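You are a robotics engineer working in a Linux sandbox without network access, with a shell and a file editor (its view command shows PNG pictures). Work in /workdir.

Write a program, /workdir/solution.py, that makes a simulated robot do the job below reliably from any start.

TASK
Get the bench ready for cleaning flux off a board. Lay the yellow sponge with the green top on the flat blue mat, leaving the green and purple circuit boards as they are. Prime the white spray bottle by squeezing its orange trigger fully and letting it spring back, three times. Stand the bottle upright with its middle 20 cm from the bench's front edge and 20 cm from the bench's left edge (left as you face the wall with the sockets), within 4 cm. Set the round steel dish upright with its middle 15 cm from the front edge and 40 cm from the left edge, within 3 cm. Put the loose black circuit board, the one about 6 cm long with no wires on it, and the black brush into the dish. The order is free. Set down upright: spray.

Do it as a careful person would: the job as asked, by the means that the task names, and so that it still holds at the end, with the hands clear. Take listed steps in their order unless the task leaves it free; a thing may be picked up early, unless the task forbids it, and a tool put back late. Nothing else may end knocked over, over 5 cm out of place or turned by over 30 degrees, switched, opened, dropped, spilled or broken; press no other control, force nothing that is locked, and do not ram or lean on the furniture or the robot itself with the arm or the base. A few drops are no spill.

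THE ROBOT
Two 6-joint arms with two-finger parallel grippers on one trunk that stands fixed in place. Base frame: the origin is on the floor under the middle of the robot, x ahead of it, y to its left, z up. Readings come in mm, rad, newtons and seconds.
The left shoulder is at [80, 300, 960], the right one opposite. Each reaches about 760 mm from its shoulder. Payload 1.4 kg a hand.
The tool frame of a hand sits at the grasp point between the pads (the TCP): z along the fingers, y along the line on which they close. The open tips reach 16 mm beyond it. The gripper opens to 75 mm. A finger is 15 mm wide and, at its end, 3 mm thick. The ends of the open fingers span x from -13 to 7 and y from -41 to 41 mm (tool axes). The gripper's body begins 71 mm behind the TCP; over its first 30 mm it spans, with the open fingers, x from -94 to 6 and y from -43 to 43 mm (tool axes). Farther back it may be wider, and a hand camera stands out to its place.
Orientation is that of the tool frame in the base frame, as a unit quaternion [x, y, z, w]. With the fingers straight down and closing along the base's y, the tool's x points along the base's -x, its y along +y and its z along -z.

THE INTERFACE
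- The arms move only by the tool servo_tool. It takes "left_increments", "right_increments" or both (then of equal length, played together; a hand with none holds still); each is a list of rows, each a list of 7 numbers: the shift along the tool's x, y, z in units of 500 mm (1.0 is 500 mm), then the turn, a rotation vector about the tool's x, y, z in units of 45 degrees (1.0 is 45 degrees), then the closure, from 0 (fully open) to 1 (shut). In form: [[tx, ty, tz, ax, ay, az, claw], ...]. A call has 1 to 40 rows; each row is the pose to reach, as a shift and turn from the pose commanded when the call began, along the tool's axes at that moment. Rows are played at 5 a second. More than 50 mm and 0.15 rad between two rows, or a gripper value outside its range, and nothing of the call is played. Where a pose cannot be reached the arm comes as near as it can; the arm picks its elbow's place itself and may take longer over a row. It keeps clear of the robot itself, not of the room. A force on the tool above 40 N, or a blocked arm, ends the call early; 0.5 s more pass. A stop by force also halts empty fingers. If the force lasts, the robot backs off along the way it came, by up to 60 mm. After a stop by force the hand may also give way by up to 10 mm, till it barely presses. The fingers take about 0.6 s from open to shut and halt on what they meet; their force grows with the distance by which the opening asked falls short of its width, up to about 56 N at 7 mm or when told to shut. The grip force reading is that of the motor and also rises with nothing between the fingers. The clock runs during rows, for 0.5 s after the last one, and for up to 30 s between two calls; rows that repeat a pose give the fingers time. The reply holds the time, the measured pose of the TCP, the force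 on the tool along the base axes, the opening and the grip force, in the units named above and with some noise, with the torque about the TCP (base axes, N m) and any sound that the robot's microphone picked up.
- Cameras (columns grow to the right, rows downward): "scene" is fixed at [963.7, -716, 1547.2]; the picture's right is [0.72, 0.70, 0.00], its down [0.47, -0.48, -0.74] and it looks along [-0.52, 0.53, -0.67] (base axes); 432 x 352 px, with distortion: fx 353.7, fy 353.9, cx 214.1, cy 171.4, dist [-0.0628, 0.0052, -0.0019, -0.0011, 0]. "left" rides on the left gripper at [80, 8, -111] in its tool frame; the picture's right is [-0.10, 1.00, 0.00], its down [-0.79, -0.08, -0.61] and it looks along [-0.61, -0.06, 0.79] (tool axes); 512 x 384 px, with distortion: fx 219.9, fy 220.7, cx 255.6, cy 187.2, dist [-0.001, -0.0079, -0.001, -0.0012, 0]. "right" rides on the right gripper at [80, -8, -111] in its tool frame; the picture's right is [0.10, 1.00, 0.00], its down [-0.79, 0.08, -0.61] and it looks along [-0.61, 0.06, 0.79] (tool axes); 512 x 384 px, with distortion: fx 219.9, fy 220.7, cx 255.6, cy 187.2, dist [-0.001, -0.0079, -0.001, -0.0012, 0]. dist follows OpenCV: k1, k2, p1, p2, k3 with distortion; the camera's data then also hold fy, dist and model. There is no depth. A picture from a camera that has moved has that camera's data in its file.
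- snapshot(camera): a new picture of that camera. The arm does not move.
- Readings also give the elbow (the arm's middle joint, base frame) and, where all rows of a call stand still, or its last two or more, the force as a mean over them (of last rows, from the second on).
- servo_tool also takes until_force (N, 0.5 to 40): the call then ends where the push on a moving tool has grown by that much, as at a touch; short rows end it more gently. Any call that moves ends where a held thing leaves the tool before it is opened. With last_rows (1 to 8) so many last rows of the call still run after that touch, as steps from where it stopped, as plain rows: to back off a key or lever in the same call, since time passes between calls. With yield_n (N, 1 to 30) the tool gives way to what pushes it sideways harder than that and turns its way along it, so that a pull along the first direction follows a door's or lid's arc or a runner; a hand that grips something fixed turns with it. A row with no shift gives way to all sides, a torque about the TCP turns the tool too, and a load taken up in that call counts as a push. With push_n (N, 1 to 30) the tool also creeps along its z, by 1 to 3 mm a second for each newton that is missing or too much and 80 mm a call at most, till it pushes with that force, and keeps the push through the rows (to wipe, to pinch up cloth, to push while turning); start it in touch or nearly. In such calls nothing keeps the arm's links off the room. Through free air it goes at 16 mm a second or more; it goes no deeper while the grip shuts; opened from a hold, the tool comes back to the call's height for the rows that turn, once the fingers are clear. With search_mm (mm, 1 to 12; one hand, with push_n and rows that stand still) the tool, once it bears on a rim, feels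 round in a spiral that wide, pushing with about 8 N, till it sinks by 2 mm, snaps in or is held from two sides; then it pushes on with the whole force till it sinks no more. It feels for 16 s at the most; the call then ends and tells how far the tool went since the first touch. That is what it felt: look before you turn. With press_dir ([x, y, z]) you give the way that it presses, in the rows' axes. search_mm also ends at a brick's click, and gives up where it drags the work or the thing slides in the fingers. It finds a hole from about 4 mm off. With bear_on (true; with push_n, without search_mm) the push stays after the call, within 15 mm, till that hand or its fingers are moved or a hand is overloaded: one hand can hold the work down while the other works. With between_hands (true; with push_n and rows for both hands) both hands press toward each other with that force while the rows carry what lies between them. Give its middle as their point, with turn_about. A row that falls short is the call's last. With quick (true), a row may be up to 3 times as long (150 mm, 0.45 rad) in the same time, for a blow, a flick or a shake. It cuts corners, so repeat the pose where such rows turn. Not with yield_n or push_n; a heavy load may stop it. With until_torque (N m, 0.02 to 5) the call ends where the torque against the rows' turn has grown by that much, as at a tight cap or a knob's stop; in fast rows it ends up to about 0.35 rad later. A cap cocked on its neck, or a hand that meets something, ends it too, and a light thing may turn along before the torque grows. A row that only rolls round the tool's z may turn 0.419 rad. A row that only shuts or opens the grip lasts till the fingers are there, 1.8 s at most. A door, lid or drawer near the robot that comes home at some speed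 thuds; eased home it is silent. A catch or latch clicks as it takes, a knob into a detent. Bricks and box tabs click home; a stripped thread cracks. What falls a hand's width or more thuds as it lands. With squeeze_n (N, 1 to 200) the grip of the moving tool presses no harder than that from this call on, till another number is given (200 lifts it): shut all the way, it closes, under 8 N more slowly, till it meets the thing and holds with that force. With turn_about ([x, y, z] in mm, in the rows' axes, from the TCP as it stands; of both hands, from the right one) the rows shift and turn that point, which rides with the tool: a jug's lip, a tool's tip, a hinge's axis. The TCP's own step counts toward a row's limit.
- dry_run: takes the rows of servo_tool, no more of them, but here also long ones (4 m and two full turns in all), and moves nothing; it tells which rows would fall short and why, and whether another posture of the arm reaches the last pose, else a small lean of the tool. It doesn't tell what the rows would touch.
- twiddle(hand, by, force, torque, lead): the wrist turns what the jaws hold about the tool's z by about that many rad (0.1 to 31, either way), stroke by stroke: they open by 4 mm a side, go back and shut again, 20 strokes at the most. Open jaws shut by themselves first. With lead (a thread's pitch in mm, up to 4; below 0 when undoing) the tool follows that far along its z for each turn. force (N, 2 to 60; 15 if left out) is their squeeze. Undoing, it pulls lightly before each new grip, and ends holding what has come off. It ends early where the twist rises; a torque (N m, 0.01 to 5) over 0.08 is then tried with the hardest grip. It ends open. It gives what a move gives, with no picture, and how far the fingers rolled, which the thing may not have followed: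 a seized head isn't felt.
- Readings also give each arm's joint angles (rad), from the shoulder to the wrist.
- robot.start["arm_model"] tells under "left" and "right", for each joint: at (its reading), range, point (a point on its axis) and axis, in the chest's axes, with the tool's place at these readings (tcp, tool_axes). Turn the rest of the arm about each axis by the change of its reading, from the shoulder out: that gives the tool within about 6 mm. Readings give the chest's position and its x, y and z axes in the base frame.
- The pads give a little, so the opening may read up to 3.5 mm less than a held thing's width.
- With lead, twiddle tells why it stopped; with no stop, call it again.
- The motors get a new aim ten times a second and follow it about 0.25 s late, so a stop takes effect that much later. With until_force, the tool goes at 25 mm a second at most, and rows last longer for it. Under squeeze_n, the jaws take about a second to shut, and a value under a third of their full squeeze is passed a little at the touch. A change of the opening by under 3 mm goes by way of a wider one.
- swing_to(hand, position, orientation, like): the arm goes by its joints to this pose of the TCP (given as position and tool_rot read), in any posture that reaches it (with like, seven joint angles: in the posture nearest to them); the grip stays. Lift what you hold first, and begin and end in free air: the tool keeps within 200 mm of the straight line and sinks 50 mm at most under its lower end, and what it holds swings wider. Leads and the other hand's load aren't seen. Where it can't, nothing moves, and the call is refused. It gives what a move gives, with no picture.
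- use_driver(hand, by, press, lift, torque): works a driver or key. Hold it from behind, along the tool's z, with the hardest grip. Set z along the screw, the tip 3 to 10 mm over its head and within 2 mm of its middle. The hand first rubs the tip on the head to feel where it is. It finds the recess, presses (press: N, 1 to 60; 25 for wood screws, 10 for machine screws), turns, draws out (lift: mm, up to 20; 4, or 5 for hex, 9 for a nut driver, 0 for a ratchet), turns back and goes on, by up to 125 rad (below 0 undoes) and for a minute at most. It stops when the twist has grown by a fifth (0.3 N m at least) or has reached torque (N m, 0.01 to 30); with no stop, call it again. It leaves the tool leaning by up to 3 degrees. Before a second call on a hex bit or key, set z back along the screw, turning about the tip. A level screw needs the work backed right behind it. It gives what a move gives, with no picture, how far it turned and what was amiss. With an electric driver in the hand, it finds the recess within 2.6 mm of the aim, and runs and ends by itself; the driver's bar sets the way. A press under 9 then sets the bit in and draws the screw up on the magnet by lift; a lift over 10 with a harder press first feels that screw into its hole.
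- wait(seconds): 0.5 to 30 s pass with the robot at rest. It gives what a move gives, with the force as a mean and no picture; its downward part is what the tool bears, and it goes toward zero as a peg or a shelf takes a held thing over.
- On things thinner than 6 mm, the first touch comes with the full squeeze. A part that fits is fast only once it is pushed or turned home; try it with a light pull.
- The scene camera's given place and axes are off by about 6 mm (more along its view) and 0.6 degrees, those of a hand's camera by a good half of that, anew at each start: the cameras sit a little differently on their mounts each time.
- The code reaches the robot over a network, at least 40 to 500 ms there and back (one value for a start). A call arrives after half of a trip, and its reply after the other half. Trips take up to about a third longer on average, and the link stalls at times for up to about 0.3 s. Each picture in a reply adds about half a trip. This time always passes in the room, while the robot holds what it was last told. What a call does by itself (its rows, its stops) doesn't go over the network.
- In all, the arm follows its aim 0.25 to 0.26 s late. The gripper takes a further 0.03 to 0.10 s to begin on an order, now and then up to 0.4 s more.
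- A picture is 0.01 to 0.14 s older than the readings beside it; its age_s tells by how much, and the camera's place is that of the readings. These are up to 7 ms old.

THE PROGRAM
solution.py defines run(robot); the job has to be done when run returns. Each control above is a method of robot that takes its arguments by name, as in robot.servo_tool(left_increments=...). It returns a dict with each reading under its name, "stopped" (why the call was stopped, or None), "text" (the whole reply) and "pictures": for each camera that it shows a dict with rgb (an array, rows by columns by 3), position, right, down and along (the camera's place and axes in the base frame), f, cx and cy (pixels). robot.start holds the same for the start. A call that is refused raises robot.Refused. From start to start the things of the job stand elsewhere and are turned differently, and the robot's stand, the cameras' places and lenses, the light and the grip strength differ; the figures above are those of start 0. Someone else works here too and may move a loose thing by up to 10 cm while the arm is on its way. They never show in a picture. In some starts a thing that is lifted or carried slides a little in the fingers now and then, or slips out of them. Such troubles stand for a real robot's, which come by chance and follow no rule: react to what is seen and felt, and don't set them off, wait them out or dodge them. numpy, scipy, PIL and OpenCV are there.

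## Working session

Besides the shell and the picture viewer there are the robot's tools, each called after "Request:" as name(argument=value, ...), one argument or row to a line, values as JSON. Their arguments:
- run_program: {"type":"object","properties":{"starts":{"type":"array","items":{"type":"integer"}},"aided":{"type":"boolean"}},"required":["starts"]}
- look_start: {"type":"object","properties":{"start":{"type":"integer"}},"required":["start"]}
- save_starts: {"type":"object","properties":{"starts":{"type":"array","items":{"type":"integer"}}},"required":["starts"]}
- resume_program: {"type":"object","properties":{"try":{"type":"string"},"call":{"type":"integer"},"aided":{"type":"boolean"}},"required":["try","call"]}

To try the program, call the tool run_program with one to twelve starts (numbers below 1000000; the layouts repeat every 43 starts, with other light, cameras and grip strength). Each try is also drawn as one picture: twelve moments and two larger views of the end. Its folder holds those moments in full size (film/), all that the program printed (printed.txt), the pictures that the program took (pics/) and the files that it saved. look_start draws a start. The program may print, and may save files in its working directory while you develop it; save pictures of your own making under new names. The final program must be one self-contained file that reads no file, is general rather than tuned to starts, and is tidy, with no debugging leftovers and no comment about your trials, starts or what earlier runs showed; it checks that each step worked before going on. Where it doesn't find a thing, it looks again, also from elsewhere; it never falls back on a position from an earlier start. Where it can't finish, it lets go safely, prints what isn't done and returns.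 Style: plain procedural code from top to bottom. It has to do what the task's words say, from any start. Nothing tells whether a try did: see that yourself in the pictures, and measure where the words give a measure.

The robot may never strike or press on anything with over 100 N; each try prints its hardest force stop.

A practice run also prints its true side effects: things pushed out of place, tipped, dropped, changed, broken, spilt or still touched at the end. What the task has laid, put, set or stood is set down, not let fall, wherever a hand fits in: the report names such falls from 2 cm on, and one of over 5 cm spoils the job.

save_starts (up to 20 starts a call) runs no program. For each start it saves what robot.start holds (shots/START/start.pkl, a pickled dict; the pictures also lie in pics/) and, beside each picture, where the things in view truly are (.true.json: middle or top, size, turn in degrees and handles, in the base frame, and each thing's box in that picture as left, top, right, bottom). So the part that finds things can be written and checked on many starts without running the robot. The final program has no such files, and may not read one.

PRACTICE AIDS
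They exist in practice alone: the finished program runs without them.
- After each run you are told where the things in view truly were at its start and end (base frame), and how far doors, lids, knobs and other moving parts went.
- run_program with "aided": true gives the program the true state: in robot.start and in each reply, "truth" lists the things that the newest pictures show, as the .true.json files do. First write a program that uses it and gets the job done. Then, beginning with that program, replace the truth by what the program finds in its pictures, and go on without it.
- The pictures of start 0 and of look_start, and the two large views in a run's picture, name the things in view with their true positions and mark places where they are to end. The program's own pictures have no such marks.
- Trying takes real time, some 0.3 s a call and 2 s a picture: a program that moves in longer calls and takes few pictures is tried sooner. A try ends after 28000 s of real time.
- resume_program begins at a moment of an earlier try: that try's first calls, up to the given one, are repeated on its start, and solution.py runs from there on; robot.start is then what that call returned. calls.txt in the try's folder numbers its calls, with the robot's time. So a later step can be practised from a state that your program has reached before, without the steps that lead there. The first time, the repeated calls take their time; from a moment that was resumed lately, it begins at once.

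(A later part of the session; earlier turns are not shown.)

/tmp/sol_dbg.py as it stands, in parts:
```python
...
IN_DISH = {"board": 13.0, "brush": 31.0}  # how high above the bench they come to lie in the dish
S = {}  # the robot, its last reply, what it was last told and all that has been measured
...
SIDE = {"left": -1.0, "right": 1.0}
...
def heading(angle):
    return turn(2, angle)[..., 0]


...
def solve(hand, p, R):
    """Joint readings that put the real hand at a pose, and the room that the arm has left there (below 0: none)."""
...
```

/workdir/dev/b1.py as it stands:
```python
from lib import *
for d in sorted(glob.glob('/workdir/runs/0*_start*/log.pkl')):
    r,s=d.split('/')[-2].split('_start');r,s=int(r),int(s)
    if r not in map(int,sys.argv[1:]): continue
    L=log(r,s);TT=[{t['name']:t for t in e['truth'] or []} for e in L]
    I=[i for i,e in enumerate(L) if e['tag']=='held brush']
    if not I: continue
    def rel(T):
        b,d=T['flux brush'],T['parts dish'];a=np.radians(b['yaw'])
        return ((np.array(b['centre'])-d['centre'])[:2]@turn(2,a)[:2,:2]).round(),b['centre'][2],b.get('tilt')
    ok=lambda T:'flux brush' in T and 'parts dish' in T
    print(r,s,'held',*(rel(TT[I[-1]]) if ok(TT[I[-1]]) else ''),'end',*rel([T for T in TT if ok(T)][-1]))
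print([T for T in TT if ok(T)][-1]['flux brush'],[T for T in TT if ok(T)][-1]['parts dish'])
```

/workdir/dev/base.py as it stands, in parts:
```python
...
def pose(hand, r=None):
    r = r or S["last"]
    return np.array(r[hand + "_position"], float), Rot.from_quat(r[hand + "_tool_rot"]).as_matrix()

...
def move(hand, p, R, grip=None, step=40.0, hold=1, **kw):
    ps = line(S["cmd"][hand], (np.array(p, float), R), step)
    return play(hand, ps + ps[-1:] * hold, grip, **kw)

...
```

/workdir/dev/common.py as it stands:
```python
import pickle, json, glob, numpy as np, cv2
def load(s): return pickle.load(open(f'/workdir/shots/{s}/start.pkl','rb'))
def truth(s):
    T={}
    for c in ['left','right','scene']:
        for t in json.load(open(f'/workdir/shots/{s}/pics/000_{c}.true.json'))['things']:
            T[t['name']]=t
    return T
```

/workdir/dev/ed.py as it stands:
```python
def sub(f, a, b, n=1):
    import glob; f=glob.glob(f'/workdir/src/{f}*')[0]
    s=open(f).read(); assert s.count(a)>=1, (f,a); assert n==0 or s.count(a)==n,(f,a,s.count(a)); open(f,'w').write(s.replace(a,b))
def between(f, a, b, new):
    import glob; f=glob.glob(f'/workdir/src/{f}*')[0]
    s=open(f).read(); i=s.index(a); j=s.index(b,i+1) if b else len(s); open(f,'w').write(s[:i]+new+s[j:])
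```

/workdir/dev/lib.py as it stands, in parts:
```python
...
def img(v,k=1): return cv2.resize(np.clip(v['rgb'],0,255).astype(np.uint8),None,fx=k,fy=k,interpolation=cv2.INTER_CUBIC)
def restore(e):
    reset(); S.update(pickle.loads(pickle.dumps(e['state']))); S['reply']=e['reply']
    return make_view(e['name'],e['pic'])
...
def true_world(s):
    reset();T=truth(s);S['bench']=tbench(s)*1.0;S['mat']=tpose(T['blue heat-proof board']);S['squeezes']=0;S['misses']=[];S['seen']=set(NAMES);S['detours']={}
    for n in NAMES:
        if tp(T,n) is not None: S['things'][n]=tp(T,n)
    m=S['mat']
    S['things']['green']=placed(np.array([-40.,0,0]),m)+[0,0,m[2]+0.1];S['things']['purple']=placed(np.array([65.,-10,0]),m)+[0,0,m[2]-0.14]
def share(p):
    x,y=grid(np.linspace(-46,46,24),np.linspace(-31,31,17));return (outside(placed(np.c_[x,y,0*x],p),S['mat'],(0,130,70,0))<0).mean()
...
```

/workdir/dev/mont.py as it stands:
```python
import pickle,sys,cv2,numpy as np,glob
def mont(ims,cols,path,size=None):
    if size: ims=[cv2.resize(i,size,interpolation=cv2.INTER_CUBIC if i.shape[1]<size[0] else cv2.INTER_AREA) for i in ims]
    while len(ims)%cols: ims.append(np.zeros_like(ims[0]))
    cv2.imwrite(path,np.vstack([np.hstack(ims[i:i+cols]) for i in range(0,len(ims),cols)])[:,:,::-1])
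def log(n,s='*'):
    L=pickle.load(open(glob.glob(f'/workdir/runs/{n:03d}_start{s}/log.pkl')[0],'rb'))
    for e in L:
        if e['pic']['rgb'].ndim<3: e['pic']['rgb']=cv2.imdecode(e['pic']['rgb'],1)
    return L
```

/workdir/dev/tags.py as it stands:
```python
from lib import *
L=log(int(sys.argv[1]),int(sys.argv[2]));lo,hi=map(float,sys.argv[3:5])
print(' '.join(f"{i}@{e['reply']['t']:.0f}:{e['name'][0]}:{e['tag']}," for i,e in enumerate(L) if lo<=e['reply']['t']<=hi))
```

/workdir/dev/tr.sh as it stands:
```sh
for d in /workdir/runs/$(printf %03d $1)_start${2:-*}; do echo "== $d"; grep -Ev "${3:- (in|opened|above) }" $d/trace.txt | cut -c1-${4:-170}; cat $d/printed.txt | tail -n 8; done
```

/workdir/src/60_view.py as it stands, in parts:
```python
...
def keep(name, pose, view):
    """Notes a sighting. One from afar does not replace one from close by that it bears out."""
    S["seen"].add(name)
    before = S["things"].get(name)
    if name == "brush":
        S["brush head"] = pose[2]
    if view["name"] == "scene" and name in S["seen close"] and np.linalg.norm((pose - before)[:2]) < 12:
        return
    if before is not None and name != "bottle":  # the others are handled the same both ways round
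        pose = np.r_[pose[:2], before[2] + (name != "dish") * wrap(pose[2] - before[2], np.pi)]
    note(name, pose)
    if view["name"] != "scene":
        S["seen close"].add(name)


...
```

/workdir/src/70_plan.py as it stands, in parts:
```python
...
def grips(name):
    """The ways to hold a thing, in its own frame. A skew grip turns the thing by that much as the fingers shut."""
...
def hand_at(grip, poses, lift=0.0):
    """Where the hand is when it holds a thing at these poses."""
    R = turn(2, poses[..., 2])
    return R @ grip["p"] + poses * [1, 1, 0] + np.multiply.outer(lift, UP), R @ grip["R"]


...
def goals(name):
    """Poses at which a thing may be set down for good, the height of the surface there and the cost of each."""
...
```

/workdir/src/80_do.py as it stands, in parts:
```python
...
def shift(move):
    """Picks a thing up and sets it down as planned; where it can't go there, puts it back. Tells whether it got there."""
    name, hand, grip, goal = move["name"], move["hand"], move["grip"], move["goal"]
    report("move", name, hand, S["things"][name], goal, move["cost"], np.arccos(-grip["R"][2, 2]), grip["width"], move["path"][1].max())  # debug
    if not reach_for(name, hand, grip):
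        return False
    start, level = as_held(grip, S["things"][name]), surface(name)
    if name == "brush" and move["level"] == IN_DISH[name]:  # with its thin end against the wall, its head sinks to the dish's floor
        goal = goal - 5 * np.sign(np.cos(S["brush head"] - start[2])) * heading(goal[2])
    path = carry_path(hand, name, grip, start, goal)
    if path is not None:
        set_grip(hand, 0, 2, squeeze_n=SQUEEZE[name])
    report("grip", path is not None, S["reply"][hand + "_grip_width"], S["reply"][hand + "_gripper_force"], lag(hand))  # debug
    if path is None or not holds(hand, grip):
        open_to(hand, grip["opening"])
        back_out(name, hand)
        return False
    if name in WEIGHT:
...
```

Request:
run_program(
  starts=[7,14,17,18,19,20,21,23,25,27,28,29],
  aided=true,
)

```text
start 7: the program ran to its end; ended at 548 s after 226 calls; force stops 0; side effects: none; picture: runs/022_start7/film.png
truly, at the start (base frame, mm): sponge middle [445.0, 123.0, 816.0]; blue heat-proof board middle [675.0, 80.0, 802.0], turned -90.0 degrees; flux remover spray middle [442.0, 285.0, 912.0], turned 100.0 degrees; flux remover spray trigger middle [447.0, 254.0, 980.0], turned to -0.0 degrees (shut 0.0, open 20.0); bench left corner top [500.0, 170.0, 800.0], turned -90.0 degrees; parts dish middle [413.0, -163.0, 821.0], turned -1.0 degrees; spare controller board middle [566.0, -312.0, 806.0], turned 72.0 degrees; flux brush middle [475.0, -411.0, 805.0], turned 85.0 degrees
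truly, at the end (base frame, mm): sponge middle [705.0, -32.0, 820.0]; blue heat-proof board middle [675.0, 80.0, 802.0], turned -90.0 degrees; flux remover spray middle [526.0, 208.0, 912.0], turned 110.0 degrees; flux remover spray trigger middle [536.0, 179.0, 980.0], turned to -0.0 degrees (shut 0.0, open 20.0); bench left corner top [500.0, 170.0, 800.0], turned -90.0 degrees; parts dish middle [484.0, 9.0, 821.0], turned 3.0 degrees; spare controller board middle [465.0, 37.0, 820.0], turned 39.0 degrees; flux brush middle [474.0, 3.0, 831.0], turned 40.0 degrees
truly, parts that move: flux remover spray trigger turns from 0 (shut) to 20 (open) degrees: -0 at the start, -0 to 20 on the way, -0 at the end; station heat dial turns from -80 (shut) to 80 (open) degrees: -80 at the start, -80 to -80 on the way, -80 at the end
All done.

start 14: the program ran to its end; ended at 560 s after 239 calls; force stops 0; side effects: none; picture: runs/022_start14/film.png
truly, at the start (base frame, mm): sponge middle [361.0, 132.0, 816.0]; blue heat-proof board middle [675.0, 80.0, 802.0], turned -90.0 degrees; flux remover spray middle [437.0, 303.0, 912.0], turned -91.0 degrees; flux remover spray trigger middle [437.0, 334.0, 980.0], turned to -0.0 degrees (shut 0.0, open 20.0); bench left corner top [500.0, 170.0, 800.0], turned -90.0 degrees; parts dish middle [412.0, -134.0, 821.0], turned -129.0 degrees; spare controller board middle [579.0, -154.0, 806.0], turned 119.0 degrees; flux brush middle [512.0, -404.0, 805.0], turned 88.0 degrees; black shrink sleeve middle [745.0, -220.0, 802.0], turned 10.0 degrees; red shrink sleeve middle [770.0, -180.0, 802.0], turned -25.0 degrees; purple pasted board middle [665.0, 15.0, 806.0], turned -98.0 degrees
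truly, at the end (base frame, mm): sponge middle [654.0, 190.0, 820.0]; blue heat-proof board middle [675.0, 80.0, 802.0], turned -90.0 degrees; flux remover spray middle [529.0, 202.0, 912.0], turned -98.0 degrees; flux remover spray trigger middle [533.0, 232.0, 980.0], turned to -0.0 degrees (shut 0.0, open 20.0); bench left corner top [500.0, 170.0, 800.0], turned -90.0 degrees; parts dish middle [483.0, 7.0, 821.0], turned -122.0 degrees; spare controller board middle [492.0, -18.0, 820.0], turned -160.0 degrees; flux brush middle [474.0, 4.0, 831.0], turned 20.0 degrees
truly, parts that move: flux remover spray trigger turns from 0 (shut) to 20 (open) degrees: -0 at the start, -0 to 20 on the way, -0 at the end; station heat dial turns from -80 (shut) to 80 (open) degrees: -80 at the start, -80 to -80 on the way, -80 at the end; station power key slides from 0 (shut) to 2 (open) mm: -0 at the start, -0 to -0 on the way, -0 at the end
All done.

start 17: the program ran to its end; ended at 464 s after 223 calls; force stops 0; side effects: none; picture: runs/022_start17/film.png
truly, at the start (base frame, mm): sponge middle [533.0, 206.0, 816.0]; blue heat-proof board middle [725.0, 80.0, 802.0], turned -90.0 degrees; flux remover spray middle [419.0, 336.0, 912.0], turned -3.0 degrees; flux remover spray trigger middle [388.0, 338.0, 980.0], turned to -0.0 degrees (shut 0.0, open 20.0); bench left corner top [550.0, 170.0, 800.0], turned -90.0 degrees; parts dish middle [467.0, -82.0, 821.0], turned -105.0 degrees; spare controller board middle [653.0, -261.0, 806.0], turned 115.0 degrees; flux brush middle [427.0, -383.0, 805.0], turned -130.0 degrees; green power board middle [725.0, 120.0, 809.0], turned -84.0 degrees; iron cord middle [805.0, 352.0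, 806.0]; purple pasted board middle [715.0, 15.0, 806.0], turned -98.0 degrees; soldering iron middle [850.0, 174.0, 840.0], turned -90.0 degrees; M3 screw middle [749.0, -191.0, 803.0], turned -50.0 degrees; iron stand middle [850.0, 170.0, 825.0], turned -90.0 degrees; black shrink sleeve middle [795.0, -220.0, 802.0], turned 10.0 degrees; red shrink sleeve middle [820.0, -180.0, 802.0], turned -25.0 degrees
truly, at the end (base frame, mm): sponge middle [700.0, 190.0, 820.0]; blue heat-proof board middle [725.0, 80.0, 802.0], turned -90.0 degrees; flux remover spray middle [575.0, 209.0, 912.0], turned -36.0 degrees; flux remover spray trigger middle [550.0, 227.0, 980.0], turned to -0.0 degrees (shut 0.0, open 20.0); bench left corner top [550.0, 170.0, 800.0], turned -90.0 degrees; parts dish middle [532.0, 5.0, 821.0], turned -100.0 degrees; spare controller board middle [506.0, 26.0, 820.0], turned 61.0 degrees; flux brush middle [560.0, 29.0, 833.0], turned -118.0 degrees
truly, parts that move: flux remover spray trigger turns from 0 (shut) to 20 (open) degrees: -0 at the start, -0 to 20 on the way, -0 at the end; station heat dial turns from -80 (shut) to 80 (open) degrees: -80 at the start, -80 to -80 on the way, -80 at the end
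All done.

start 18: the program ran to its end; ended at 547 s after 242 calls; force stops 0; side effects: none; picture: runs/022_start18/film.png
truly, at the start (base frame, mm): sponge middle [529.0, -13.0, 816.0]; blue heat-proof board middle [721.0, -18.0, 802.0], turned 92.0 degrees; flux remover spray middle [507.0, 229.0, 912.0], turned -94.0 degrees; flux remover spray trigger middle [509.0, 260.0, 980.0], turned to -0.0 degrees (shut 0.0, open 20.0); bench left corner top [550.0, 120.0, 800.0], turned -90.0 degrees; parts dish middle [504.0, -197.0, 821.0], turned -133.0 degrees; spare controller board middle [643.0, -220.0, 806.0], turned -74.0 degrees; flux brush middle [543.0, -428.0, 805.0], turned -179.0 degrees
truly, at the end (base frame, mm): sponge middle [664.0, 80.0, 820.0]; blue heat-proof board middle [721.0, -18.0, 802.0], turned 92.0 degrees; flux remover spray middle [574.0, 154.0, 912.0], turned -83.0 degrees; flux remover spray trigger middle [570.0, 184.0, 980.0], turned to -0.0 degrees (shut 0.0, open 20.0); parts dish middle [526.0, -45.0, 821.0], turned -130.0 degrees; spare controller board middle [504.0, -23.0, 820.0], turned -131.0 degrees; flux brush middle [539.0, -33.0, 832.0], turned -130.0 degrees
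truly, parts that move: flux remover spray trigger turns from 0 (shut) to 20 (open) degrees: -0 at the start, -0 to 20 on the way, -0 at the end; station heat dial turns from -80 (shut) to 80 (open) degrees: -80 at the start, -80 to -80 on the way, -80 at the end; station power key slides from 0 (shut) to 2 (open) mm: -0 at the start, -0 to -0 on the way, -0 at the end
All done.

start 19: the program ran to its end; ended at 476 s after 217 calls; force stops 0; side effects: none; picture: runs/022_start19/film.png
truly, at the start (base frame, mm): sponge middle [459.0, 142.0, 816.0]; blue heat-proof board middle [725.0, 80.0, 802.0], turned -90.0 degrees; flux remover spray middle [626.0, 357.0, 912.0], turned -16.0 degrees; flux remover spray trigger middle [596.0, 366.0, 980.0], turned to -0.0 degrees (shut 0.0, open 20.0); bench left corner top [550.0, 170.0, 800.0], turned -90.0 degrees; parts dish middle [432.0, -116.0, 821.0], turned 93.0 degrees; spare controller board middle [633.0, -191.0, 806.0], turned 81.0 degrees; flux brush middle [414.0, -287.0, 805.0], turned -89.0 degrees; black shrink sleeve middle [795.0, -220.0, 802.0], turned 10.0 degrees; red shrink sleeve middle [820.0, -180.0, 802.0], turned -25.0 degrees
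truly, at the end (base frame, mm): sponge middle [708.0, 189.0, 820.0]; blue heat-proof board middle [725.0, 80.0, 802.0], turned -90.0 degrees; flux remover spray middle [570.0, 191.0, 912.0], turned 40.0 degrees; flux remover spray trigger middle [547.0, 171.0, 980.0], turned to -0.0 degrees (shut 0.0, open 20.0); bench left corner top [550.0, 170.0, 800.0], turned -90.0 degrees; parts dish middle [533.0, 14.0, 821.0], turned 93.0 degrees; spare controller board middle [507.0, 25.0, 820.0], turned 67.0 degrees; flux brush middle [535.0, 13.0, 838.0], turned -100.0 degrees
truly, parts that move: flux remover spray trigger turns from 0 (shut) to 20 (open) degrees: -0 at the start, -0 to 20 on the way, -0 at the end; station heat dial turns from -80 (shut) to 80 (open) degrees: -80 at the start, -80 to -80 on the way, -80 at the end; station power key slides from 0 (shut) to 2 (open) mm: -0 at the start, -0 to -0 on the way, -0 at the end
All done.

start 20: the program ran to its end; ended at 472 s after 232 calls; force stops 0; side effects: none; picture: runs/022_start20/film.png
truly, at the start (base frame, mm): sponge middle [310.0, 76.0, 816.0]; blue heat-proof board middle [625.0, 80.0, 802.0], turned -90.0 degrees; flux remover spray middle [472.0, 349.0, 912.0], turned -62.0 degrees; flux remover spray trigger middle [458.0, 376.0, 980.0], turned to -0.0 degrees (shut 0.0, open 20.0); bench left corner top [450.0, 170.0, 800.0], turned -90.0 degrees; parts dish middle [415.0, -97.0, 821.0], turned -5.0 degrees; spare controller board middle [545.0, -117.0, 806.0], turned -78.0 degrees; flux brush middle [356.0, -261.0, 805.0], turned -49.0 degrees; M3 screw middle [615.0, -214.0, 803.0], turned -160.0 degrees; black shrink sleeve middle [695.0, -220.0,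 802.0], turned 10.0 degrees; red shrink sleeve middle [720.0, -180.0, 802.0], turned -25.0 degrees; purple pasted board middle [615.0, 15.0, 806.0], turned -98.0 degrees; green power board middle [625.0, 120.0, 809.0], turned -84.0 degrees; motor driver board middle [786.0, -473.0, 804.0], turned -12.0 degrees; solder reel middle [750.0, -61.0, 814.0], turned -90.0 degrees; black wire spool middle [800.0, -135.0, 814.0], turned -65.0 degrees
truly, at the end (base frame, mm): sponge middle [607.0, 189.0, 820.0]; blue heat-proof board middle [625.0, 80.0, 802.0], turned -90.0 degrees; flux remover spray middle [472.0, 211.0, 912.0], turned -68.0 degrees; flux remover spray trigger middle [460.0, 240.0, 980.0], turned to -0.0 degrees (shut 0.0, open 20.0); parts dish middle [434.0, 6.0, 821.0], turned 3.0 degrees; spare controller board middle [455.0, -21.0, 820.0], turned -141.0 degrees; flux brush middle [425.0, 2.0, 831.0], turned 29.0 degrees
truly, parts that move: flux remover spray trigger turns from 0 (shut) to 20 (open) degrees: -0 at the start, -0 to 20 on the way, -0 at the end; station heat dial turns from -80 (shut) to 80 (open) degrees: -80 at the start, -80 to -80 on the way, -80 at the end; station power key slides from 0 (shut) to 2 (open) mm: -0 at the start, -0 to -0 on the way, -0 at the end; hot plate power key slides from 0 (shut) to 2 (open) mm: -0 at the start, -0 to -0 on the way, -0 at the end; fume fan power key slides from 0 (shut) to 2 (open) mm: -0 at the start, -0 to -0 on the way, -0 at the end
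All done.

start 21: the program ran to its end; ended at 622 s after 247 calls; force stops 0; side effects: none; picture: runs/022_start21/film.png
truly, at the start (base frame, mm): sponge middle [463.0, 115.0, 816.0]; blue heat-proof board middle [625.0, 80.0, 802.0], turned -90.0 degrees; flux remover spray middle [436.0, 331.0, 912.0], turned 160.0 degrees; flux remover spray trigger middle [465.0, 321.0, 980.0], turned to -0.0 degrees (shut 0.0, open 20.0); bench left corner top [450.0, 170.0, 800.0], turned -90.0 degrees; parts dish middle [370.0, -77.0, 821.0], turned 147.0 degrees; spare controller board middle [555.0, -261.0, 806.0], turned 7.0 degrees; flux brush middle [515.0, -440.0, 805.0], turned -93.0 degrees; purple pasted board middle [615.0, 15.0, 806.0], turned -98.0 degrees
truly, at the end (base frame, mm): sponge middle [644.0, 194.0, 820.0]; blue heat-proof board middle [625.0, 80.0, 802.0], turned -90.0 degrees; flux remover spray middle [477.0, 208.0, 912.0], turned 95.0 degrees; flux remover spray trigger middle [480.0, 177.0, 980.0], turned to -0.0 degrees (shut 0.0, open 20.0); bench left corner top [450.0, 170.0, 800.0], turned -90.0 degrees; parts dish middle [434.0, 4.0, 821.0], turned 147.0 degrees; spare controller board middle [416.0, 31.0, 820.0], turned 40.0 degrees; flux brush middle [445.0, 11.0, 831.0], turned -140.0 degrees
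truly, parts that move: flux remover spray trigger turns from 0 (shut) to 20 (open) degrees: -0 at the start, -0 to 20 on the way, -0 at the end; station heat dial turns from -80 (shut) to 80 (open) degrees: -80 at the start, -80 to -80 on the way, -80 at the end; station power key slides from 0 (shut) to 2 (open) mm: -0 at the start, -0 to -0 on the way, -0 at the end; hot plate power key slides from 0 (shut) to 2 (open) mm: -0 at the start, -0 to -0 on the way, -0 at the end
All done.

start 23: the program ran to its end; ended at 458 s after 205 calls; force stops 0; side effects: none; picture: runs/022_start23/film.png
truly, at the start (base frame, mm): sponge middle [479.0, -6.0, 816.0]; blue heat-proof board middle [675.0, -20.0, 802.0], turned -90.0 degrees; flux remover spray middle [596.0, 251.0, 912.0], turned -107.0 degrees; flux remover spray trigger middle [604.0, 280.0, 980.0], turned to -0.0 degrees (shut 0.0, open 20.0); bench left corner top [500.0, 70.0, 800.0], turned -90.0 degrees; parts dish middle [436.0, -167.0, 821.0], turned -86.0 degrees; spare controller board middle [548.0, -404.0, 806.0], turned -165.0 degrees; flux brush middle [509.0, -312.0, 805.0], turned -137.0 degrees
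truly, at the end (base frame, mm): sponge middle [654.0, 90.0, 820.0]; blue heat-proof board middle [675.0, -20.0, 802.0], turned -90.0 degrees; flux remover spray middle [521.0, 104.0, 912.0], turned -137.0 degrees; flux remover spray trigger middle [544.0, 125.0, 980.0], turned to -0.0 degrees (shut 0.0, open 20.0); bench left corner top [500.0, 70.0, 800.0], turned -90.0 degrees; parts dish middle [480.0, -90.0, 821.0], turned -84.0 degrees; spare controller board middle [473.0, -61.0, 820.0], turned -165.0 degrees; flux brush middle [487.0, -83.0, 833.0], turned -161.0 degrees
truly, parts that move: flux remover spray trigger turns from 0 (shut) to 20 (open) degrees: -0 at the start, -0 to 20 on the way, -0 at the end; station heat dial turns from -80 (shut) to 80 (open) degrees: -80 at the start, -80 to -80 on the way, -80 at the end; station power key slides from 0 (shut) to 2 (open) mm: -0 at the start, -0 to -0 on the way, -0 at the end
All done.

start 25: the program ran to its end; ended at 603 s after 262 calls; force stops 0; side effects: none; picture: runs/022_start25/film.png
truly, at the start (base frame, mm): sponge middle [454.0, 152.0, 816.0]; blue heat-proof board middle [675.0, 80.0, 802.0], turned -90.0 degrees; flux remover spray middle [446.0, 258.0, 912.0], turned 174.0 degrees; flux remover spray trigger middle [476.0, 255.0, 980.0], turned to -0.0 degrees (shut 0.0, open 20.0); bench left corner top [500.0, 170.0, 800.0], turned -90.0 degrees; parts dish middle [457.0, -128.0, 821.0], turned -78.0 degrees; spare controller board middle [606.0, -256.0, 806.0], turned 78.0 degrees; flux brush middle [569.0, -416.0, 805.0], turned 81.0 degrees
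truly, at the end (base frame, mm): sponge middle [657.0, 189.0, 820.0]; blue heat-proof board middle [675.0, 80.0, 802.0], turned -90.0 degrees; flux remover spray middle [520.0, 215.0, 912.0], turned 93.0 degrees; flux remover spray trigger middle [522.0, 185.0, 980.0], turned to -0.0 degrees (shut 0.0, open 20.0); bench left corner top [500.0, 170.0, 800.0], turned -90.0 degrees; parts dish middle [482.0, 11.0, 821.0], turned -73.0 degrees; spare controller board middle [460.0, 27.0, 820.0], turned 61.0 degrees; flux brush middle [490.0, 21.0, 832.0], turned -121.0 degrees
truly, parts that move: flux remover spray trigger turns from 0 (shut) to 20 (open) degrees: -0 at the start, -0 to 20 on the way, -0 at the end; station heat dial turns from -80 (shut) to 80 (open) degrees: -80 at the start, -80 to -80 on the way, -80 at the end; station power key slides from 0 (shut) to 2 (open) mm: -0 at the start, -0 to -0 on the way, -0 at the end
All done.

start 27: the program ran to its end; ended at 507 s after 239 calls; force stops 0; side effects: none; picture: runs/022_start27/film.png
truly, at the start (base frame, mm): sponge middle [409.0, 88.0, 816.0]; blue heat-proof board middle [675.0, 130.0, 802.0], turned -90.0 degrees; flux remover spray middle [472.0, 406.0, 912.0], turned -13.0 degrees; flux remover spray trigger middle [442.0, 413.0, 980.0], turned to -0.0 degrees (shut 0.0, open 20.0); bench left corner top [500.0, 220.0, 800.0], turned -90.0 degrees; parts dish middle [394.0, -236.0, 821.0], turned -11.0 degrees; spare controller board middle [569.0, -161.0, 806.0], turned -93.0 degrees; flux brush middle [444.0, -415.0, 805.0], turned 39.0 degrees; green power board middle [675.0, 170.0, 809.0], turned -84.0 degrees; purple pasted board middle [665.0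, 65.0, 806.0], turned -98.0 degrees
truly, at the end (base frame, mm): sponge middle [650.0, 238.0, 820.0]; blue heat-proof board middle [675.0, 130.0, 802.0], turned -90.0 degrees; flux remover spray middle [521.0, 266.0, 912.0], turned -48.0 degrees; flux remover spray trigger middle [501.0, 289.0, 980.0], turned to -0.0 degrees (shut 0.0, open 20.0); bench left corner top [500.0, 220.0, 800.0], turned -90.0 degrees; parts dish middle [483.0, 57.0, 821.0], turned -8.0 degrees; spare controller board middle [470.0, 88.0, 820.0], turned -139.0 degrees; flux brush middle [478.0, 53.0, 833.0], turned 50.0 degrees
truly, parts that move: flux remover spray trigger turns from 0 (shut) to 20 (open) degrees: -0 at the start, -0 to 20 on the way, -0 at the end; station heat dial turns from -80 (shut) to 80 (open) degrees: -80 at the start, -80 to -80 on the way, -80 at the end; hot plate power key slides from 0 (shut) to 2 (open) mm: -0 at the start, -0 to -0 on the way, -0 at the end; station power key slides from 0 (shut) to 2 (open) mm: -0 at the start, -0 to -0 on the way, -0 at the end
All done.

start 28: the program ran to its end; ended at 545 s after 233 calls; force stops 0; side effects: none; picture: runs/022_start28/film.png
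truly, at the start (base frame, mm): sponge middle [401.0, 85.0, 816.0]; blue heat-proof board middle [675.0, 30.0, 802.0], turned -90.0 degrees; flux remover spray middle [417.0, 236.0, 912.0], turned 70.0 degrees; flux remover spray trigger middle [406.0, 207.0, 980.0], turned to -0.0 degrees (shut 0.0, open 20.0); bench left corner top [500.0, 120.0, 800.0], turned -90.0 degrees; parts dish middle [430.0, -217.0, 821.0], turned -168.0 degrees; spare controller board middle [569.0, -273.0, 806.0], turned 28.0 degrees; flux brush middle [548.0, -403.0, 805.0], turned 10.0 degrees
truly, at the end (base frame, mm): sponge middle [698.0, -85.0, 820.0]; blue heat-proof board middle [675.0, 30.0, 802.0], turned -90.0 degrees; flux remover spray middle [530.0, 149.0, 912.0], turned -52.0 degrees; flux remover spray trigger middle [511.0, 173.0, 980.0], turned to -0.0 degrees (shut 0.0, open 20.0); parts dish middle [484.0, -40.0, 821.0], turned -159.0 degrees; spare controller board middle [501.0, -62.0, 820.0], turned 29.0 degrees; flux brush middle [483.0, -38.0, 838.0], turned 29.0 degrees
truly, parts that move: flux remover spray trigger turns from 0 (shut) to 20 (open) degrees: -0 at the start, -0 to 20 on the way, -0 at the end; station heat dial turns from -80 (shut) to 80 (open) degrees: -80 at the start, -80 to -80 on the way, -80 at the end; station power key slides from 0 (shut) to 2 (open) mm: -0 at the start, -0 to -0 on the way, -0 at the end; hot plate power key slides from 0 (shut) to 2 (open) mm: -0 at the start, -0 to -0 on the way, -0 at the end
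All done.

start 29: the program ran to its end; ended at 512 s after 219 calls; force stops 0; side effects: none; picture: runs/022_start29/film.png
truly, at the start (base frame, mm): sponge middle [451.0, 87.0, 816.0]; blue heat-proof board middle [725.0, 80.0, 802.0], turned -90.0 degrees; flux remover spray middle [525.0, 348.0, 912.0], turned -118.0 degrees; flux remover spray trigger middle [539.0, 375.0, 980.0], turned to -0.0 degrees (shut 0.0, open 20.0); bench left corner top [550.0, 170.0, 800.0], turned -90.0 degrees; parts dish middle [456.0, -115.0, 821.0], turned -54.0 degrees; spare controller board middle [610.0, -277.0, 806.0], turned -112.0 degrees; flux brush middle [433.0, -410.0, 805.0], turned -104.0 degrees; black shrink sleeve middle [795.0, -220.0, 802.0], turned 10.0 degrees; red shrink sleeve middle [820.0, -180.0, 802.0], turned -25.0 degrees
truly, at the end (base frame, mm): sponge middle [703.0, 192.0, 820.0]; blue heat-proof board middle [725.0, 80.0, 802.0], turned -90.0 degrees; flux remover spray middle [577.0, 206.0, 912.0], turned 109.0 degrees; flux remover spray trigger middle [587.0, 177.0, 980.0], turned to -0.0 degrees (shut 0.0, open 20.0); bench left corner top [550.0, 170.0, 800.0], turned -90.0 degrees; parts dish middle [532.0, 8.0, 821.0], turned -47.0 degrees; spare controller board middle [562.0, -9.0, 820.0], turned -140.0 degrees; flux brush middle [547.0, 18.0, 832.0], turned -136.0 degrees
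truly, parts that move: flux remover spray trigger turns from 0 (shut) to 20 (open) degrees: -0 at the start, -0 to 20 on the way, -0 at the end; station heat dial turns from -80 (shut) to 80 (open) degrees: -80 at the start, -80 to -80 on the way, -80 at the end
All done.
```

```bash
cd /workdir/dev; python3 b1.py 22; sh tr.sh 22 17 ' (seg|above|settled|half|open|centre) ' 200 | tail -40
```

```text
22 14 held [-2. -3.] 863.0 6 end [-9.  0.] 831.0 7
22 17 held [-3.  4.] 863.0 7 end [-34.  13.] 833.0 9
22 18 held [-8.  1.] 861.0 7 end [-18.   2.] 832.0 7
22 19 held [-2. -0.] 862.0 7 end [1. 2.] 838.0 11
22 20 held [-7. -4.] 859.0 6 end [-10.   1.] 831.0 7
22 21 held [-8.  3.] 865.0 5 end [-13.   2.] 831.0 7
22 23 held [-6. -3.] 863.0 7 end [-9. -4.] 833.0 84
22 25 held [-6.  4.] 861.0 7 end [-13.   2.] 832.0 7
22 27 held [-3. -3.] 862.0 4 end [-6.  1.] 833.0 66
22 28 held [0. 1.] 862.0 7 end [0. 2.] 838.0 8
22 29 held [-7.  3.] 861.0 7 end [-18.   3.] 832.0 8
22 7 held [-6.  2.] 864.0 7 end [-12.   2.] 831.0 7
{'name': 'flux brush', 'centre': [474.0, 3.0, 831.0], 'size': [136.0, 12.0, 18.0], 'yaw': 40.0, 'tilt': 7, 'foot_top_z': [814.0, 849.0]} {'name': 'parts dish', 'centre': [484.0, 9.0, 821.0], 'size': [150.0, 146.0, 42.0], 'yaw': 3.0, 'tilt': 0, 'foot_top_z': [800.0, 842.0]}
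226 fit [1.  1.3 0. ] 0.93280476
237 trigger 51.20 27.40 [20.] [ 2.1 -1.1 -1.2]
250 trigger 51.50 28.10 [20.] [-0.9 -0.1 -1.4]
258 trigger 52.40 28.50 [20.] [ 1.  -0.1  1.5]
271 check bottle [-4.  6.] z912 t0 | dish [-1.  6.] z821 t0 | board [0. 1.] z806 t0 | brush [-1.  4.] z805 t7 | sponge [1. 2.] z820 tNone
271 move dish left [465.7 -75.7   0. ] [530.    2.6   0. ] 0.01 0.30 3 48.00
288 hover dish [ 3.7 -5.2  0. ]
293 hover dish [ 0.1 -2.   0. ]
302 grip True 4.80 59.80 [ 0.4 -3.2  7.6]
304   borne [ 0.9 -4.1  9.1] [ 0.1 -0.1 -4.2]
305   lifted [ 0.4 -3.7  2.3] [-0.3 -0.2 -5.9]
308 carried True 4.80 [-0.1 -0.6 -1.5]
313 down [-0.2 -0.3  9.4] [ 4.2 -0.8 -0.2]
317 opened [-0.1  0.7  8.1] [-0.1 -0.2 -0.1]
328 check bottle [-4.  6.] z912 t0 | dish [1. 2.] z821 t0 | board [1. 1.] z806 t0 | brush [-1.  4.] z805 t7 | sponge [1. 2.] z820 tNone
328 move board right [ 653.7 -259.6    2. ] [506.5  22.6   1. ] 1.84 0.70 52 58.00
338 hover board [-3.3 -0.4  0. ]
343 hover board [-0.  -0.4 -0. ]
350 grip True 51.10 26.90 [2.9 0.1 2.6]
352   lifted [-2.   0.  -3.3] [ 2.  -0.1 -2.8]
362 carried True 51.10 [-0.7  1.1  1.6]
362 dish [-2.7  0.7  0. ]
369 down [-1.2  0.3  4.6] [0.7 1.8 3.4]
370 opened [-2.1 -0.2  1.3] [-1.7 -0.8  1.7]
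380 check bottle [-4.  6.] z912 t0 | dish [-1.  3.] z821 t0 | board unseen | board [-0.  2.] z820 t0 | brush [-1.  4.] z805 t7 | sponge [1. 2.] z820 tNone
393 in dish board 0.887083
393 move brush right [ 425.6 -379.1    4. ] [534.1   7.    4. ] 0.55 0.55 9 58.00
405 hover brush [ 3.1 -1.7  0. ]
410 hover brush [-0.6  0.2  0. ]
422 grip True 8.60 42.20 [ 3.4 -2.3 -0.1]
423   lifted [ 0.8 -0.3 -0.9] [-0.1  1.  -1.6]
430 carried True 8.60 [ 0.4 -0.3 -0.5]
430 dish [-3.   0.2  0. ]
434 down [4.2 2.7 7.7] [-5.9 -3.7  2.6]
436 opened [4.2 2.8 8.3] [0.  0.3 0.3]
445 check bottle [-4.  6.] z912 t0 | dish [-1.  2.] z821 t0 | board unseen | board [-5.  2.] z820 t0 | brush unseen | brush [-22. -15.] z833 t9 | sponge [1. 2.] z820 tNone
457 in dish brush 0.77
457 in dish board 0.9111487
464 final 3
All done.
```

View /workdir/runs/022_start17/film.png

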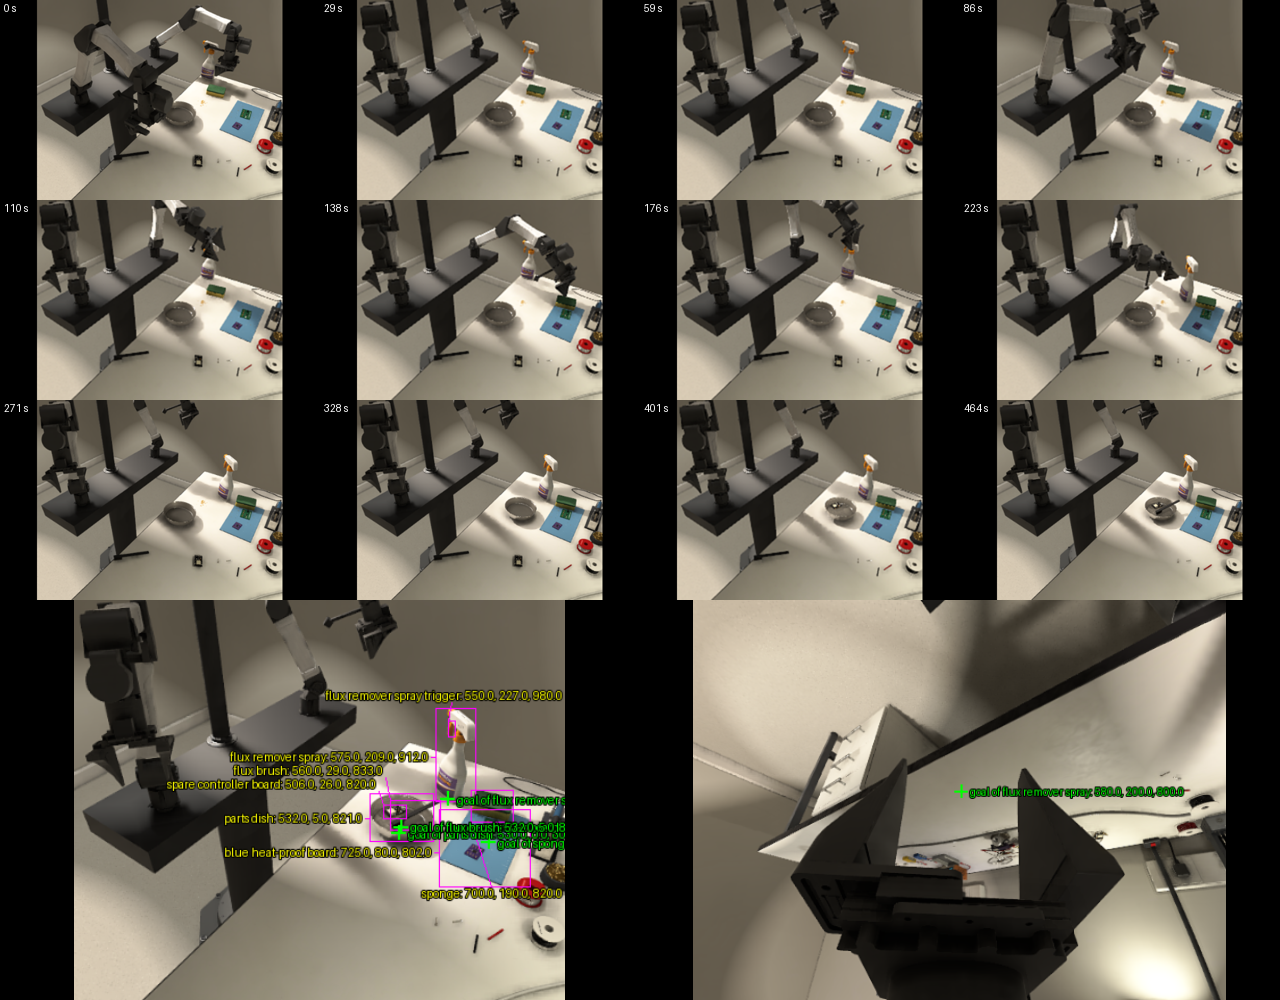

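```bash
cd /workdir/runs/022_start17; ls . film | head -40; cd /workdir/dev; python3 tags.py 22 17 425 470; cat > t.py <<'E'
from lib import *
L=log(22,17)
ims=[]
for e in L[-5:-1]:
    print(e['tag'],e['name'],e['reply']['t'])
    if e['name']!='scene': ims.append(img(restore(e)))
L=log(22,18)
ims.append(img(restore(L[-2])))
cv2.imwrite('a.png',np.hstack(ims)[...,::-1])
E
python3 t.py
```

```text
.:
calls.txt
film
film.png
joints.txt
log.pkl
pics
printed.txt
solution.py
state.pkl
trace.txt

film:
00_0s.png
01_29s.png
02_59s.png
03_86s.png
04_110s.png
05_138s.png
06_176s.png
07_223s.png
08_271s.png
09_328s.png
10_401s.png
11_464s.png
54@430:r:held brush, 55@440:r:left brush, 56@445:s:review, 57@457:l:inside, 58@464:s:final,
held brush right 429.9
left brush right 439.5
review scene 445.2
inside left 456.7
```

View /workdir/dev/a.png

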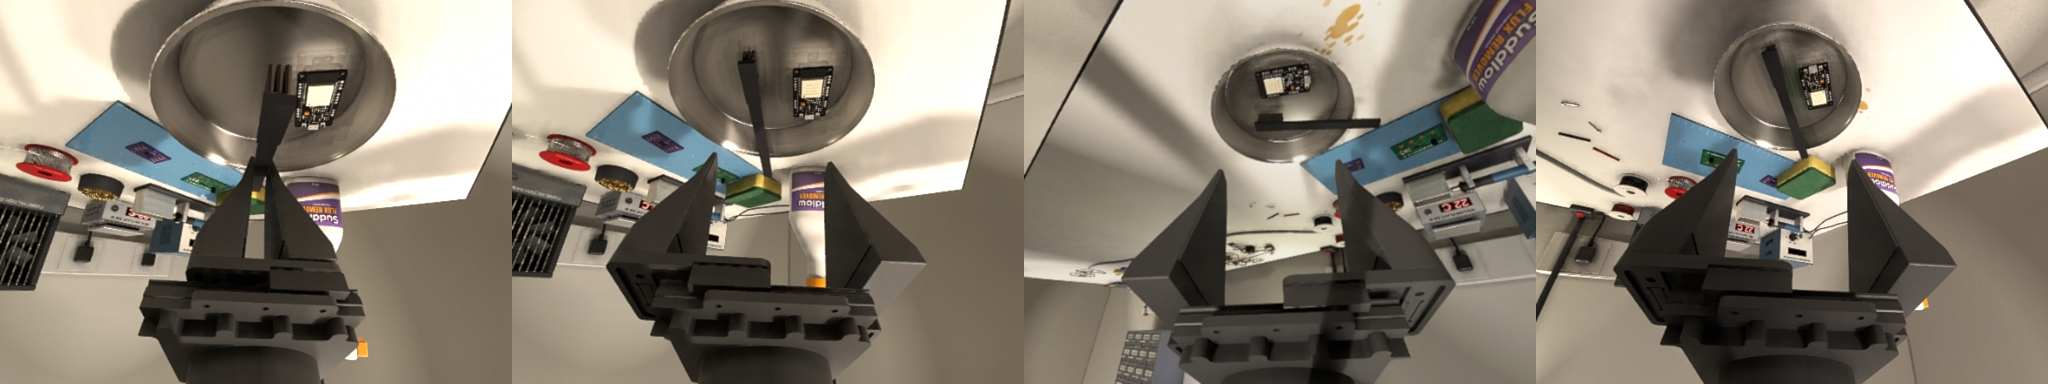

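```bash
cd /workdir/dev; cat > t.py <<'E'
import cv2,numpy as np
ims=[cv2.imread(f'/workdir/runs/022_start{s}/film.png')[600:1000] for s in (20,21,18)]
cv2.imwrite('a.png',cv2.resize(np.vstack([i[60:330,60:640] for i in ims]),None,fx=1.8,fy=1.8,interpolation=cv2.INTER_CUBIC))
E
python3 t.py; ls /workdir/start0 /workdir/start0/pics /workdir/shots/0 /workdir/shots/0/pics; grep -il goal /workdir/shots/0/pics/*.json /workdir/start0/pics/*.json
```

```text
/workdir/shots/0:
pics
start.pkl

/workdir/shots/0/pics:
000_left.json
000_left.png
000_left.true.json
000_right.json
000_right.png
000_right.true.json
000_scene.json
000_scene.png
000_scene.true.json

/workdir/start0:
pics

/workdir/start0/pics:
000_left.json
000_left.png
000_right.json
000_right.png
000_scene.json
000_scene.png
```

View /workdir/dev/a.png

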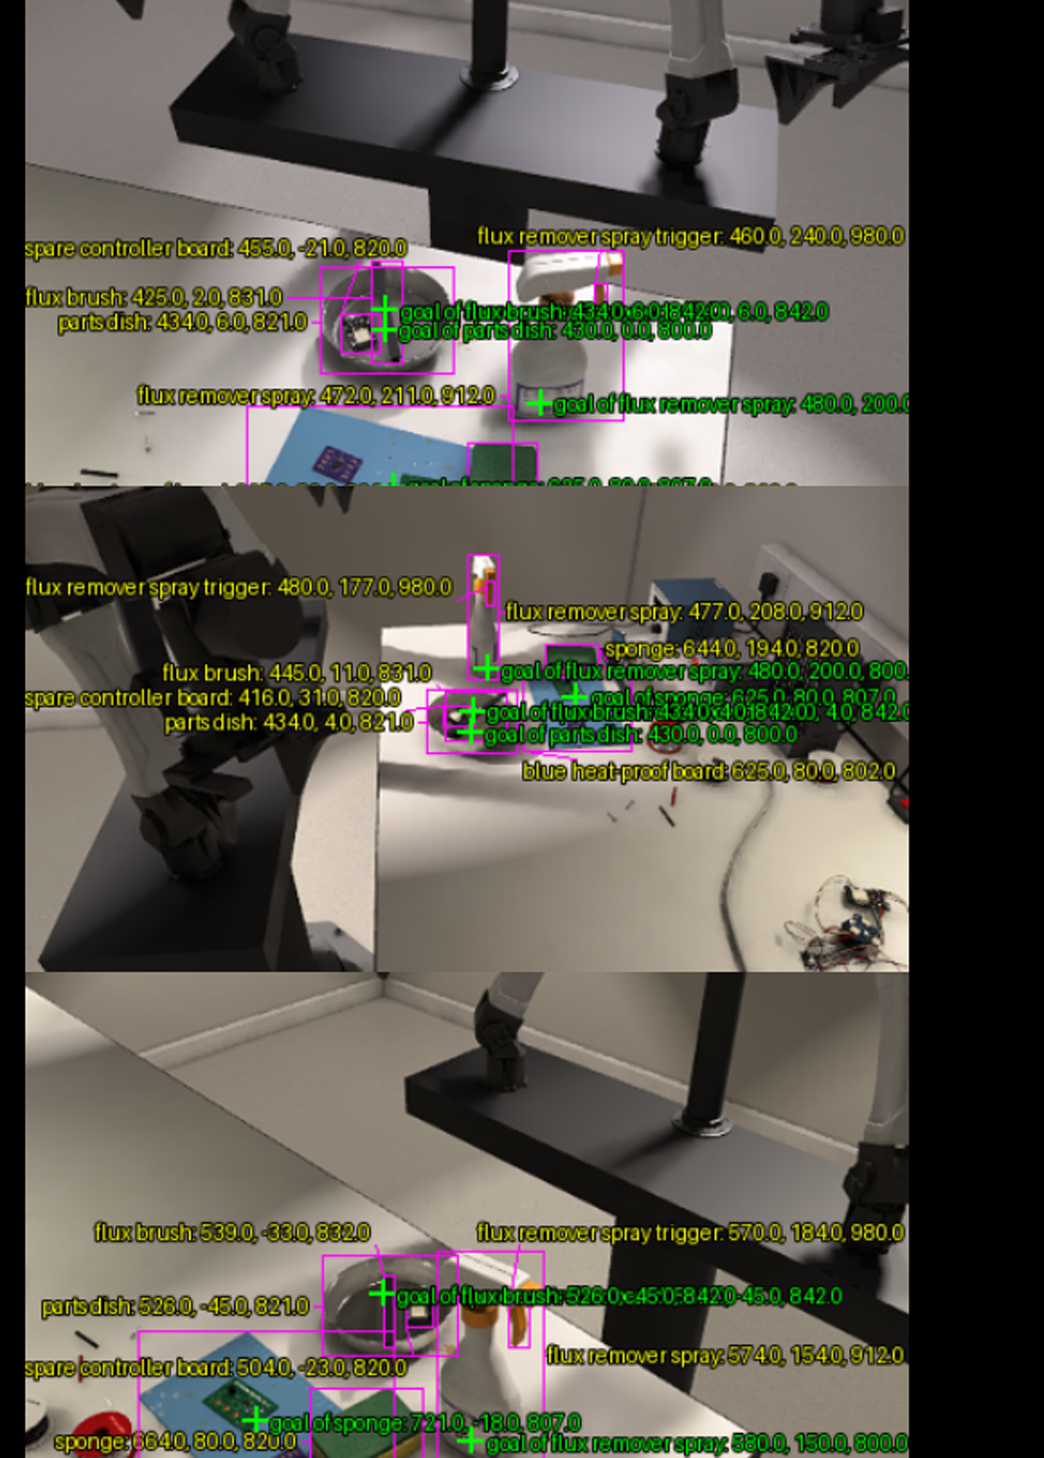

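```bash
cd /workdir/dev; cat > t.py <<'E'
from ed import *
sub('60', '''    if name == "brush":
        S["brush head"] = pose[2]
''', '')
sub('80', '''    if name == "brush" and move["level"] == IN_DISH[name]:  # with its thin end against the wall, its head sinks to the dish's floor
        goal = goal - 5 * np.sign(np.cos(S["brush head"] - start[2])) * heading(goal[2])
''', '')
E
python3 t.py
cat > f2.py <<'E'
from lib import *
for s in map(int,sys.argv[1:]):
    true_world(s)
    del S['things']['bottle']
    poses,level,costs=goals('sponge')
    sh=np.array([share(p) for p in poses])
    best=[]
    for hand in SIDE:
        for g in grips('sponge'):
            room=solve(hand,*hand_at(g,poses,level))[1]
            ok=room>3
            if ok.any():
                k=np.argmax(sh*ok); best.append((sh[k],hand,round(float(np.arccos(-g['R'][2,2])),2),g['cost'],poses[k],room[k]))
    best.sort(key=lambda b:-b[0])
    k=sh.argmax()
    print(s,'mat',S['mat'],'max share',sh.max().round(2),poses[k],'reachable',best[0])
E
python3 f2.py 0 7 14 17 18 20 23 27 28
```

```text
0 mat [725.   -20.    -1.57] max share 0.92 [ 765.  -104.     1.4] reachable (np.float64(0.7745098039215687), 'left', 0.87, np.float64(1.3144444444444443), array([705.  ,  92.  ,   0.17]), np.float64(7.123658525055646))
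7 mat [675.    80.    -1.57] max share 0.92 [715.   -4.    1.4] reachable (np.float64(0.7794117647058824), 'left', 0.55, np.float64(0.9944444444444445), array([655.  , 192.  ,   0.35]), np.float64(9.31315518397497))
14 mat [675.    80.    -1.57] max share 0.92 [715.   -4.    1.4] reachable (np.float64(0.7794117647058824), 'left', 0.55, np.float64(0.9944444444444445), array([655.  , 192.  ,   0.35]), np.float64(9.31315518397497))
17 mat [725.    80.    -1.57] max share 0.92 [765.   -4.    1.4] reachable (np.float64(0.7794117647058824), 'left', 0.7, np.float64(2.477777777777778), array([705.  , 192.  ,   0.35]), np.float64(3.3404809420358106))
18 mat [721.   -18.     1.61] max share 0.92 [678.09  64.55   4.57] reachable (np.float64(0.8308823529411765), 'left', 0.87, np.float64(1.3144444444444443), array([671.63,  20.3 ,   5.27]), np.float64(3.27545266119148))
20 mat [625.    80.    -1.57] max share 0.92 [665.   -4.    1.4] reachable (np.float64(0.7794117647058824), 'left', 0.4, np.float64(0.4), array([605.  , 192.  ,   0.35]), np.float64(14.618896135211116))
23 mat [675.   -20.    -1.57] max share 0.92 [ 715.  -104.     1.4] reachable (np.float64(0.7794117647058824), 'left', 0.7, np.float64(2.477777777777778), array([655.  ,  92.  ,   0.35]), np.float64(10.094127026201761))
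27 mat [675.   130.    -1.57] max share 0.92 [715.   46.    1.4] reachable (np.float64(0.7794117647058824), 'left', 0.55, np.float64(0.55), array([655.  , 242.  ,   0.35]), np.float64(10.197394524363176))
28 mat [675.    30.    -1.57] max share 0.92 [715.  -54.    1.4] reachable (np.float64(0.7794117647058824), 'left', 0.7, np.float64(0.7), array([655.  , 142.  ,   0.35]), np.float64(15.040259142046864))
```

```bash
cd /workdir/dev; python3 b1.py 11 13 14 16 17 21
```

```text
11 0 held [ 1. -0.] 865.0 6 end [0. 0.] 837.0 19
11 12 held [0. 0.] 862.0 7 end [0. 0.] 838.0 7
13 1 held [-1. -6.] 865.0 5 end [0. 0.] 838.0 6
13 3 held [ 6. -2.] 866.0 7 end [ 1. -1.] 838.0 8
13 9 held [ 0. -6.] 863.0 7 end [ 1. -0.] 837.0 8
14 18 held [ 4. -0.] 863.0 7 end [ 1. -1.] 836.0 7
14 5 held [-1.  3.] 860.0 6 end [1. 3.] 837.0 7
14 7 held [-1.  3.] 862.0 7 end [1. 2.] 838.0 7
16 11 held [0. 0.] 862.0 7 end [ 0. -1.] 837.0 7
16 14 held [3. 0.] 864.0 7 end [1. 1.] 838.0 7
16 25 held [-1. -3.] 866.0 6 end [-13.  -0.] 832.0 7
16 28 held [-2.  0.] 866.0 7 end [ 5. -1.] 831.0 18
16 7 held [-2.  2.] 862.0 6 end [0. 1.] 837.0 7
17 0 held [ 3. -4.] 866.0 7 end [-0. -1.] 838.0 6
17 10 held [ 1. -1.] 865.0 6 end [ 1. -1.] 838.0 7
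17 11 held [ 1. -2.] 863.0 7 end [8. 3.] 831.0 18
17 12 held [0. 0.] 861.0 7 end [0. 0.] 838.0 7
17 13 held [-6.  7.] 862.0 90 end [-13.  -2.] 838.0 167
17 2 held [-2.  5.] 863.0 7 end [-8.  2.] 831.0 7
17 24 held [-1.  0.] 864.0 7 end [0. 0.] 838.0 7
17 8 held [1. 4.] 863.0 6 end [1. 3.] 837.0 9
21 1 held [-1. -2.] 866.0 6 end [ 0. -1.] 838.0 6
21 15 held [-2.  9.] 862.0 88 end [-0.  6.] 841.0 89
21 16 held [ 7. -1.] 864.0 8 end [ 7. -5.] 831.0 18
21 22 held [1. 0.] 864.0 7 end [-10.   1.] 834.0 84
21 26 held [2. 4.] 862.0 7 end [1. 3.] 838.0 6
21 3 held [ 2. -0.] 866.0 7 end [1. 0.] 837.0 8
21 4 held [-5.  1.] 859.0 6 end [1. 1.] 837.0 7
21 5 held [2. 7.] 868.0 25 end [0. 2.] 836.0 45
21 6 held [ 1. -1.] 863.0 7 end [ 1. -1.] 838.0 7
21 67 held [3. 1.] 861.0 4 end [-1.  0.] 836.0 2
21 68 held [ 1. -2.] 865.0 6 end [-0. -1.] 838.0 6
21 9 held [7. 1.] 867.0 7 end [ 6. -1.] 831.0 18
{'name': 'flux brush', 'centre': [485.0, -35.0, 831.0], 'size': [136.0, 12.0, 18.0], 'yaw': 38.0, 'tilt': 18, 'foot_top_z': [802.0, 861.0]} {'name': 'parts dish', 'centre': [480.0, -38.0, 821.0], 'size': [150.0, 146.0, 42.0], 'yaw': -157.0, 'tilt': 0, 'foot_top_z': [800.0, 842.0]}
```

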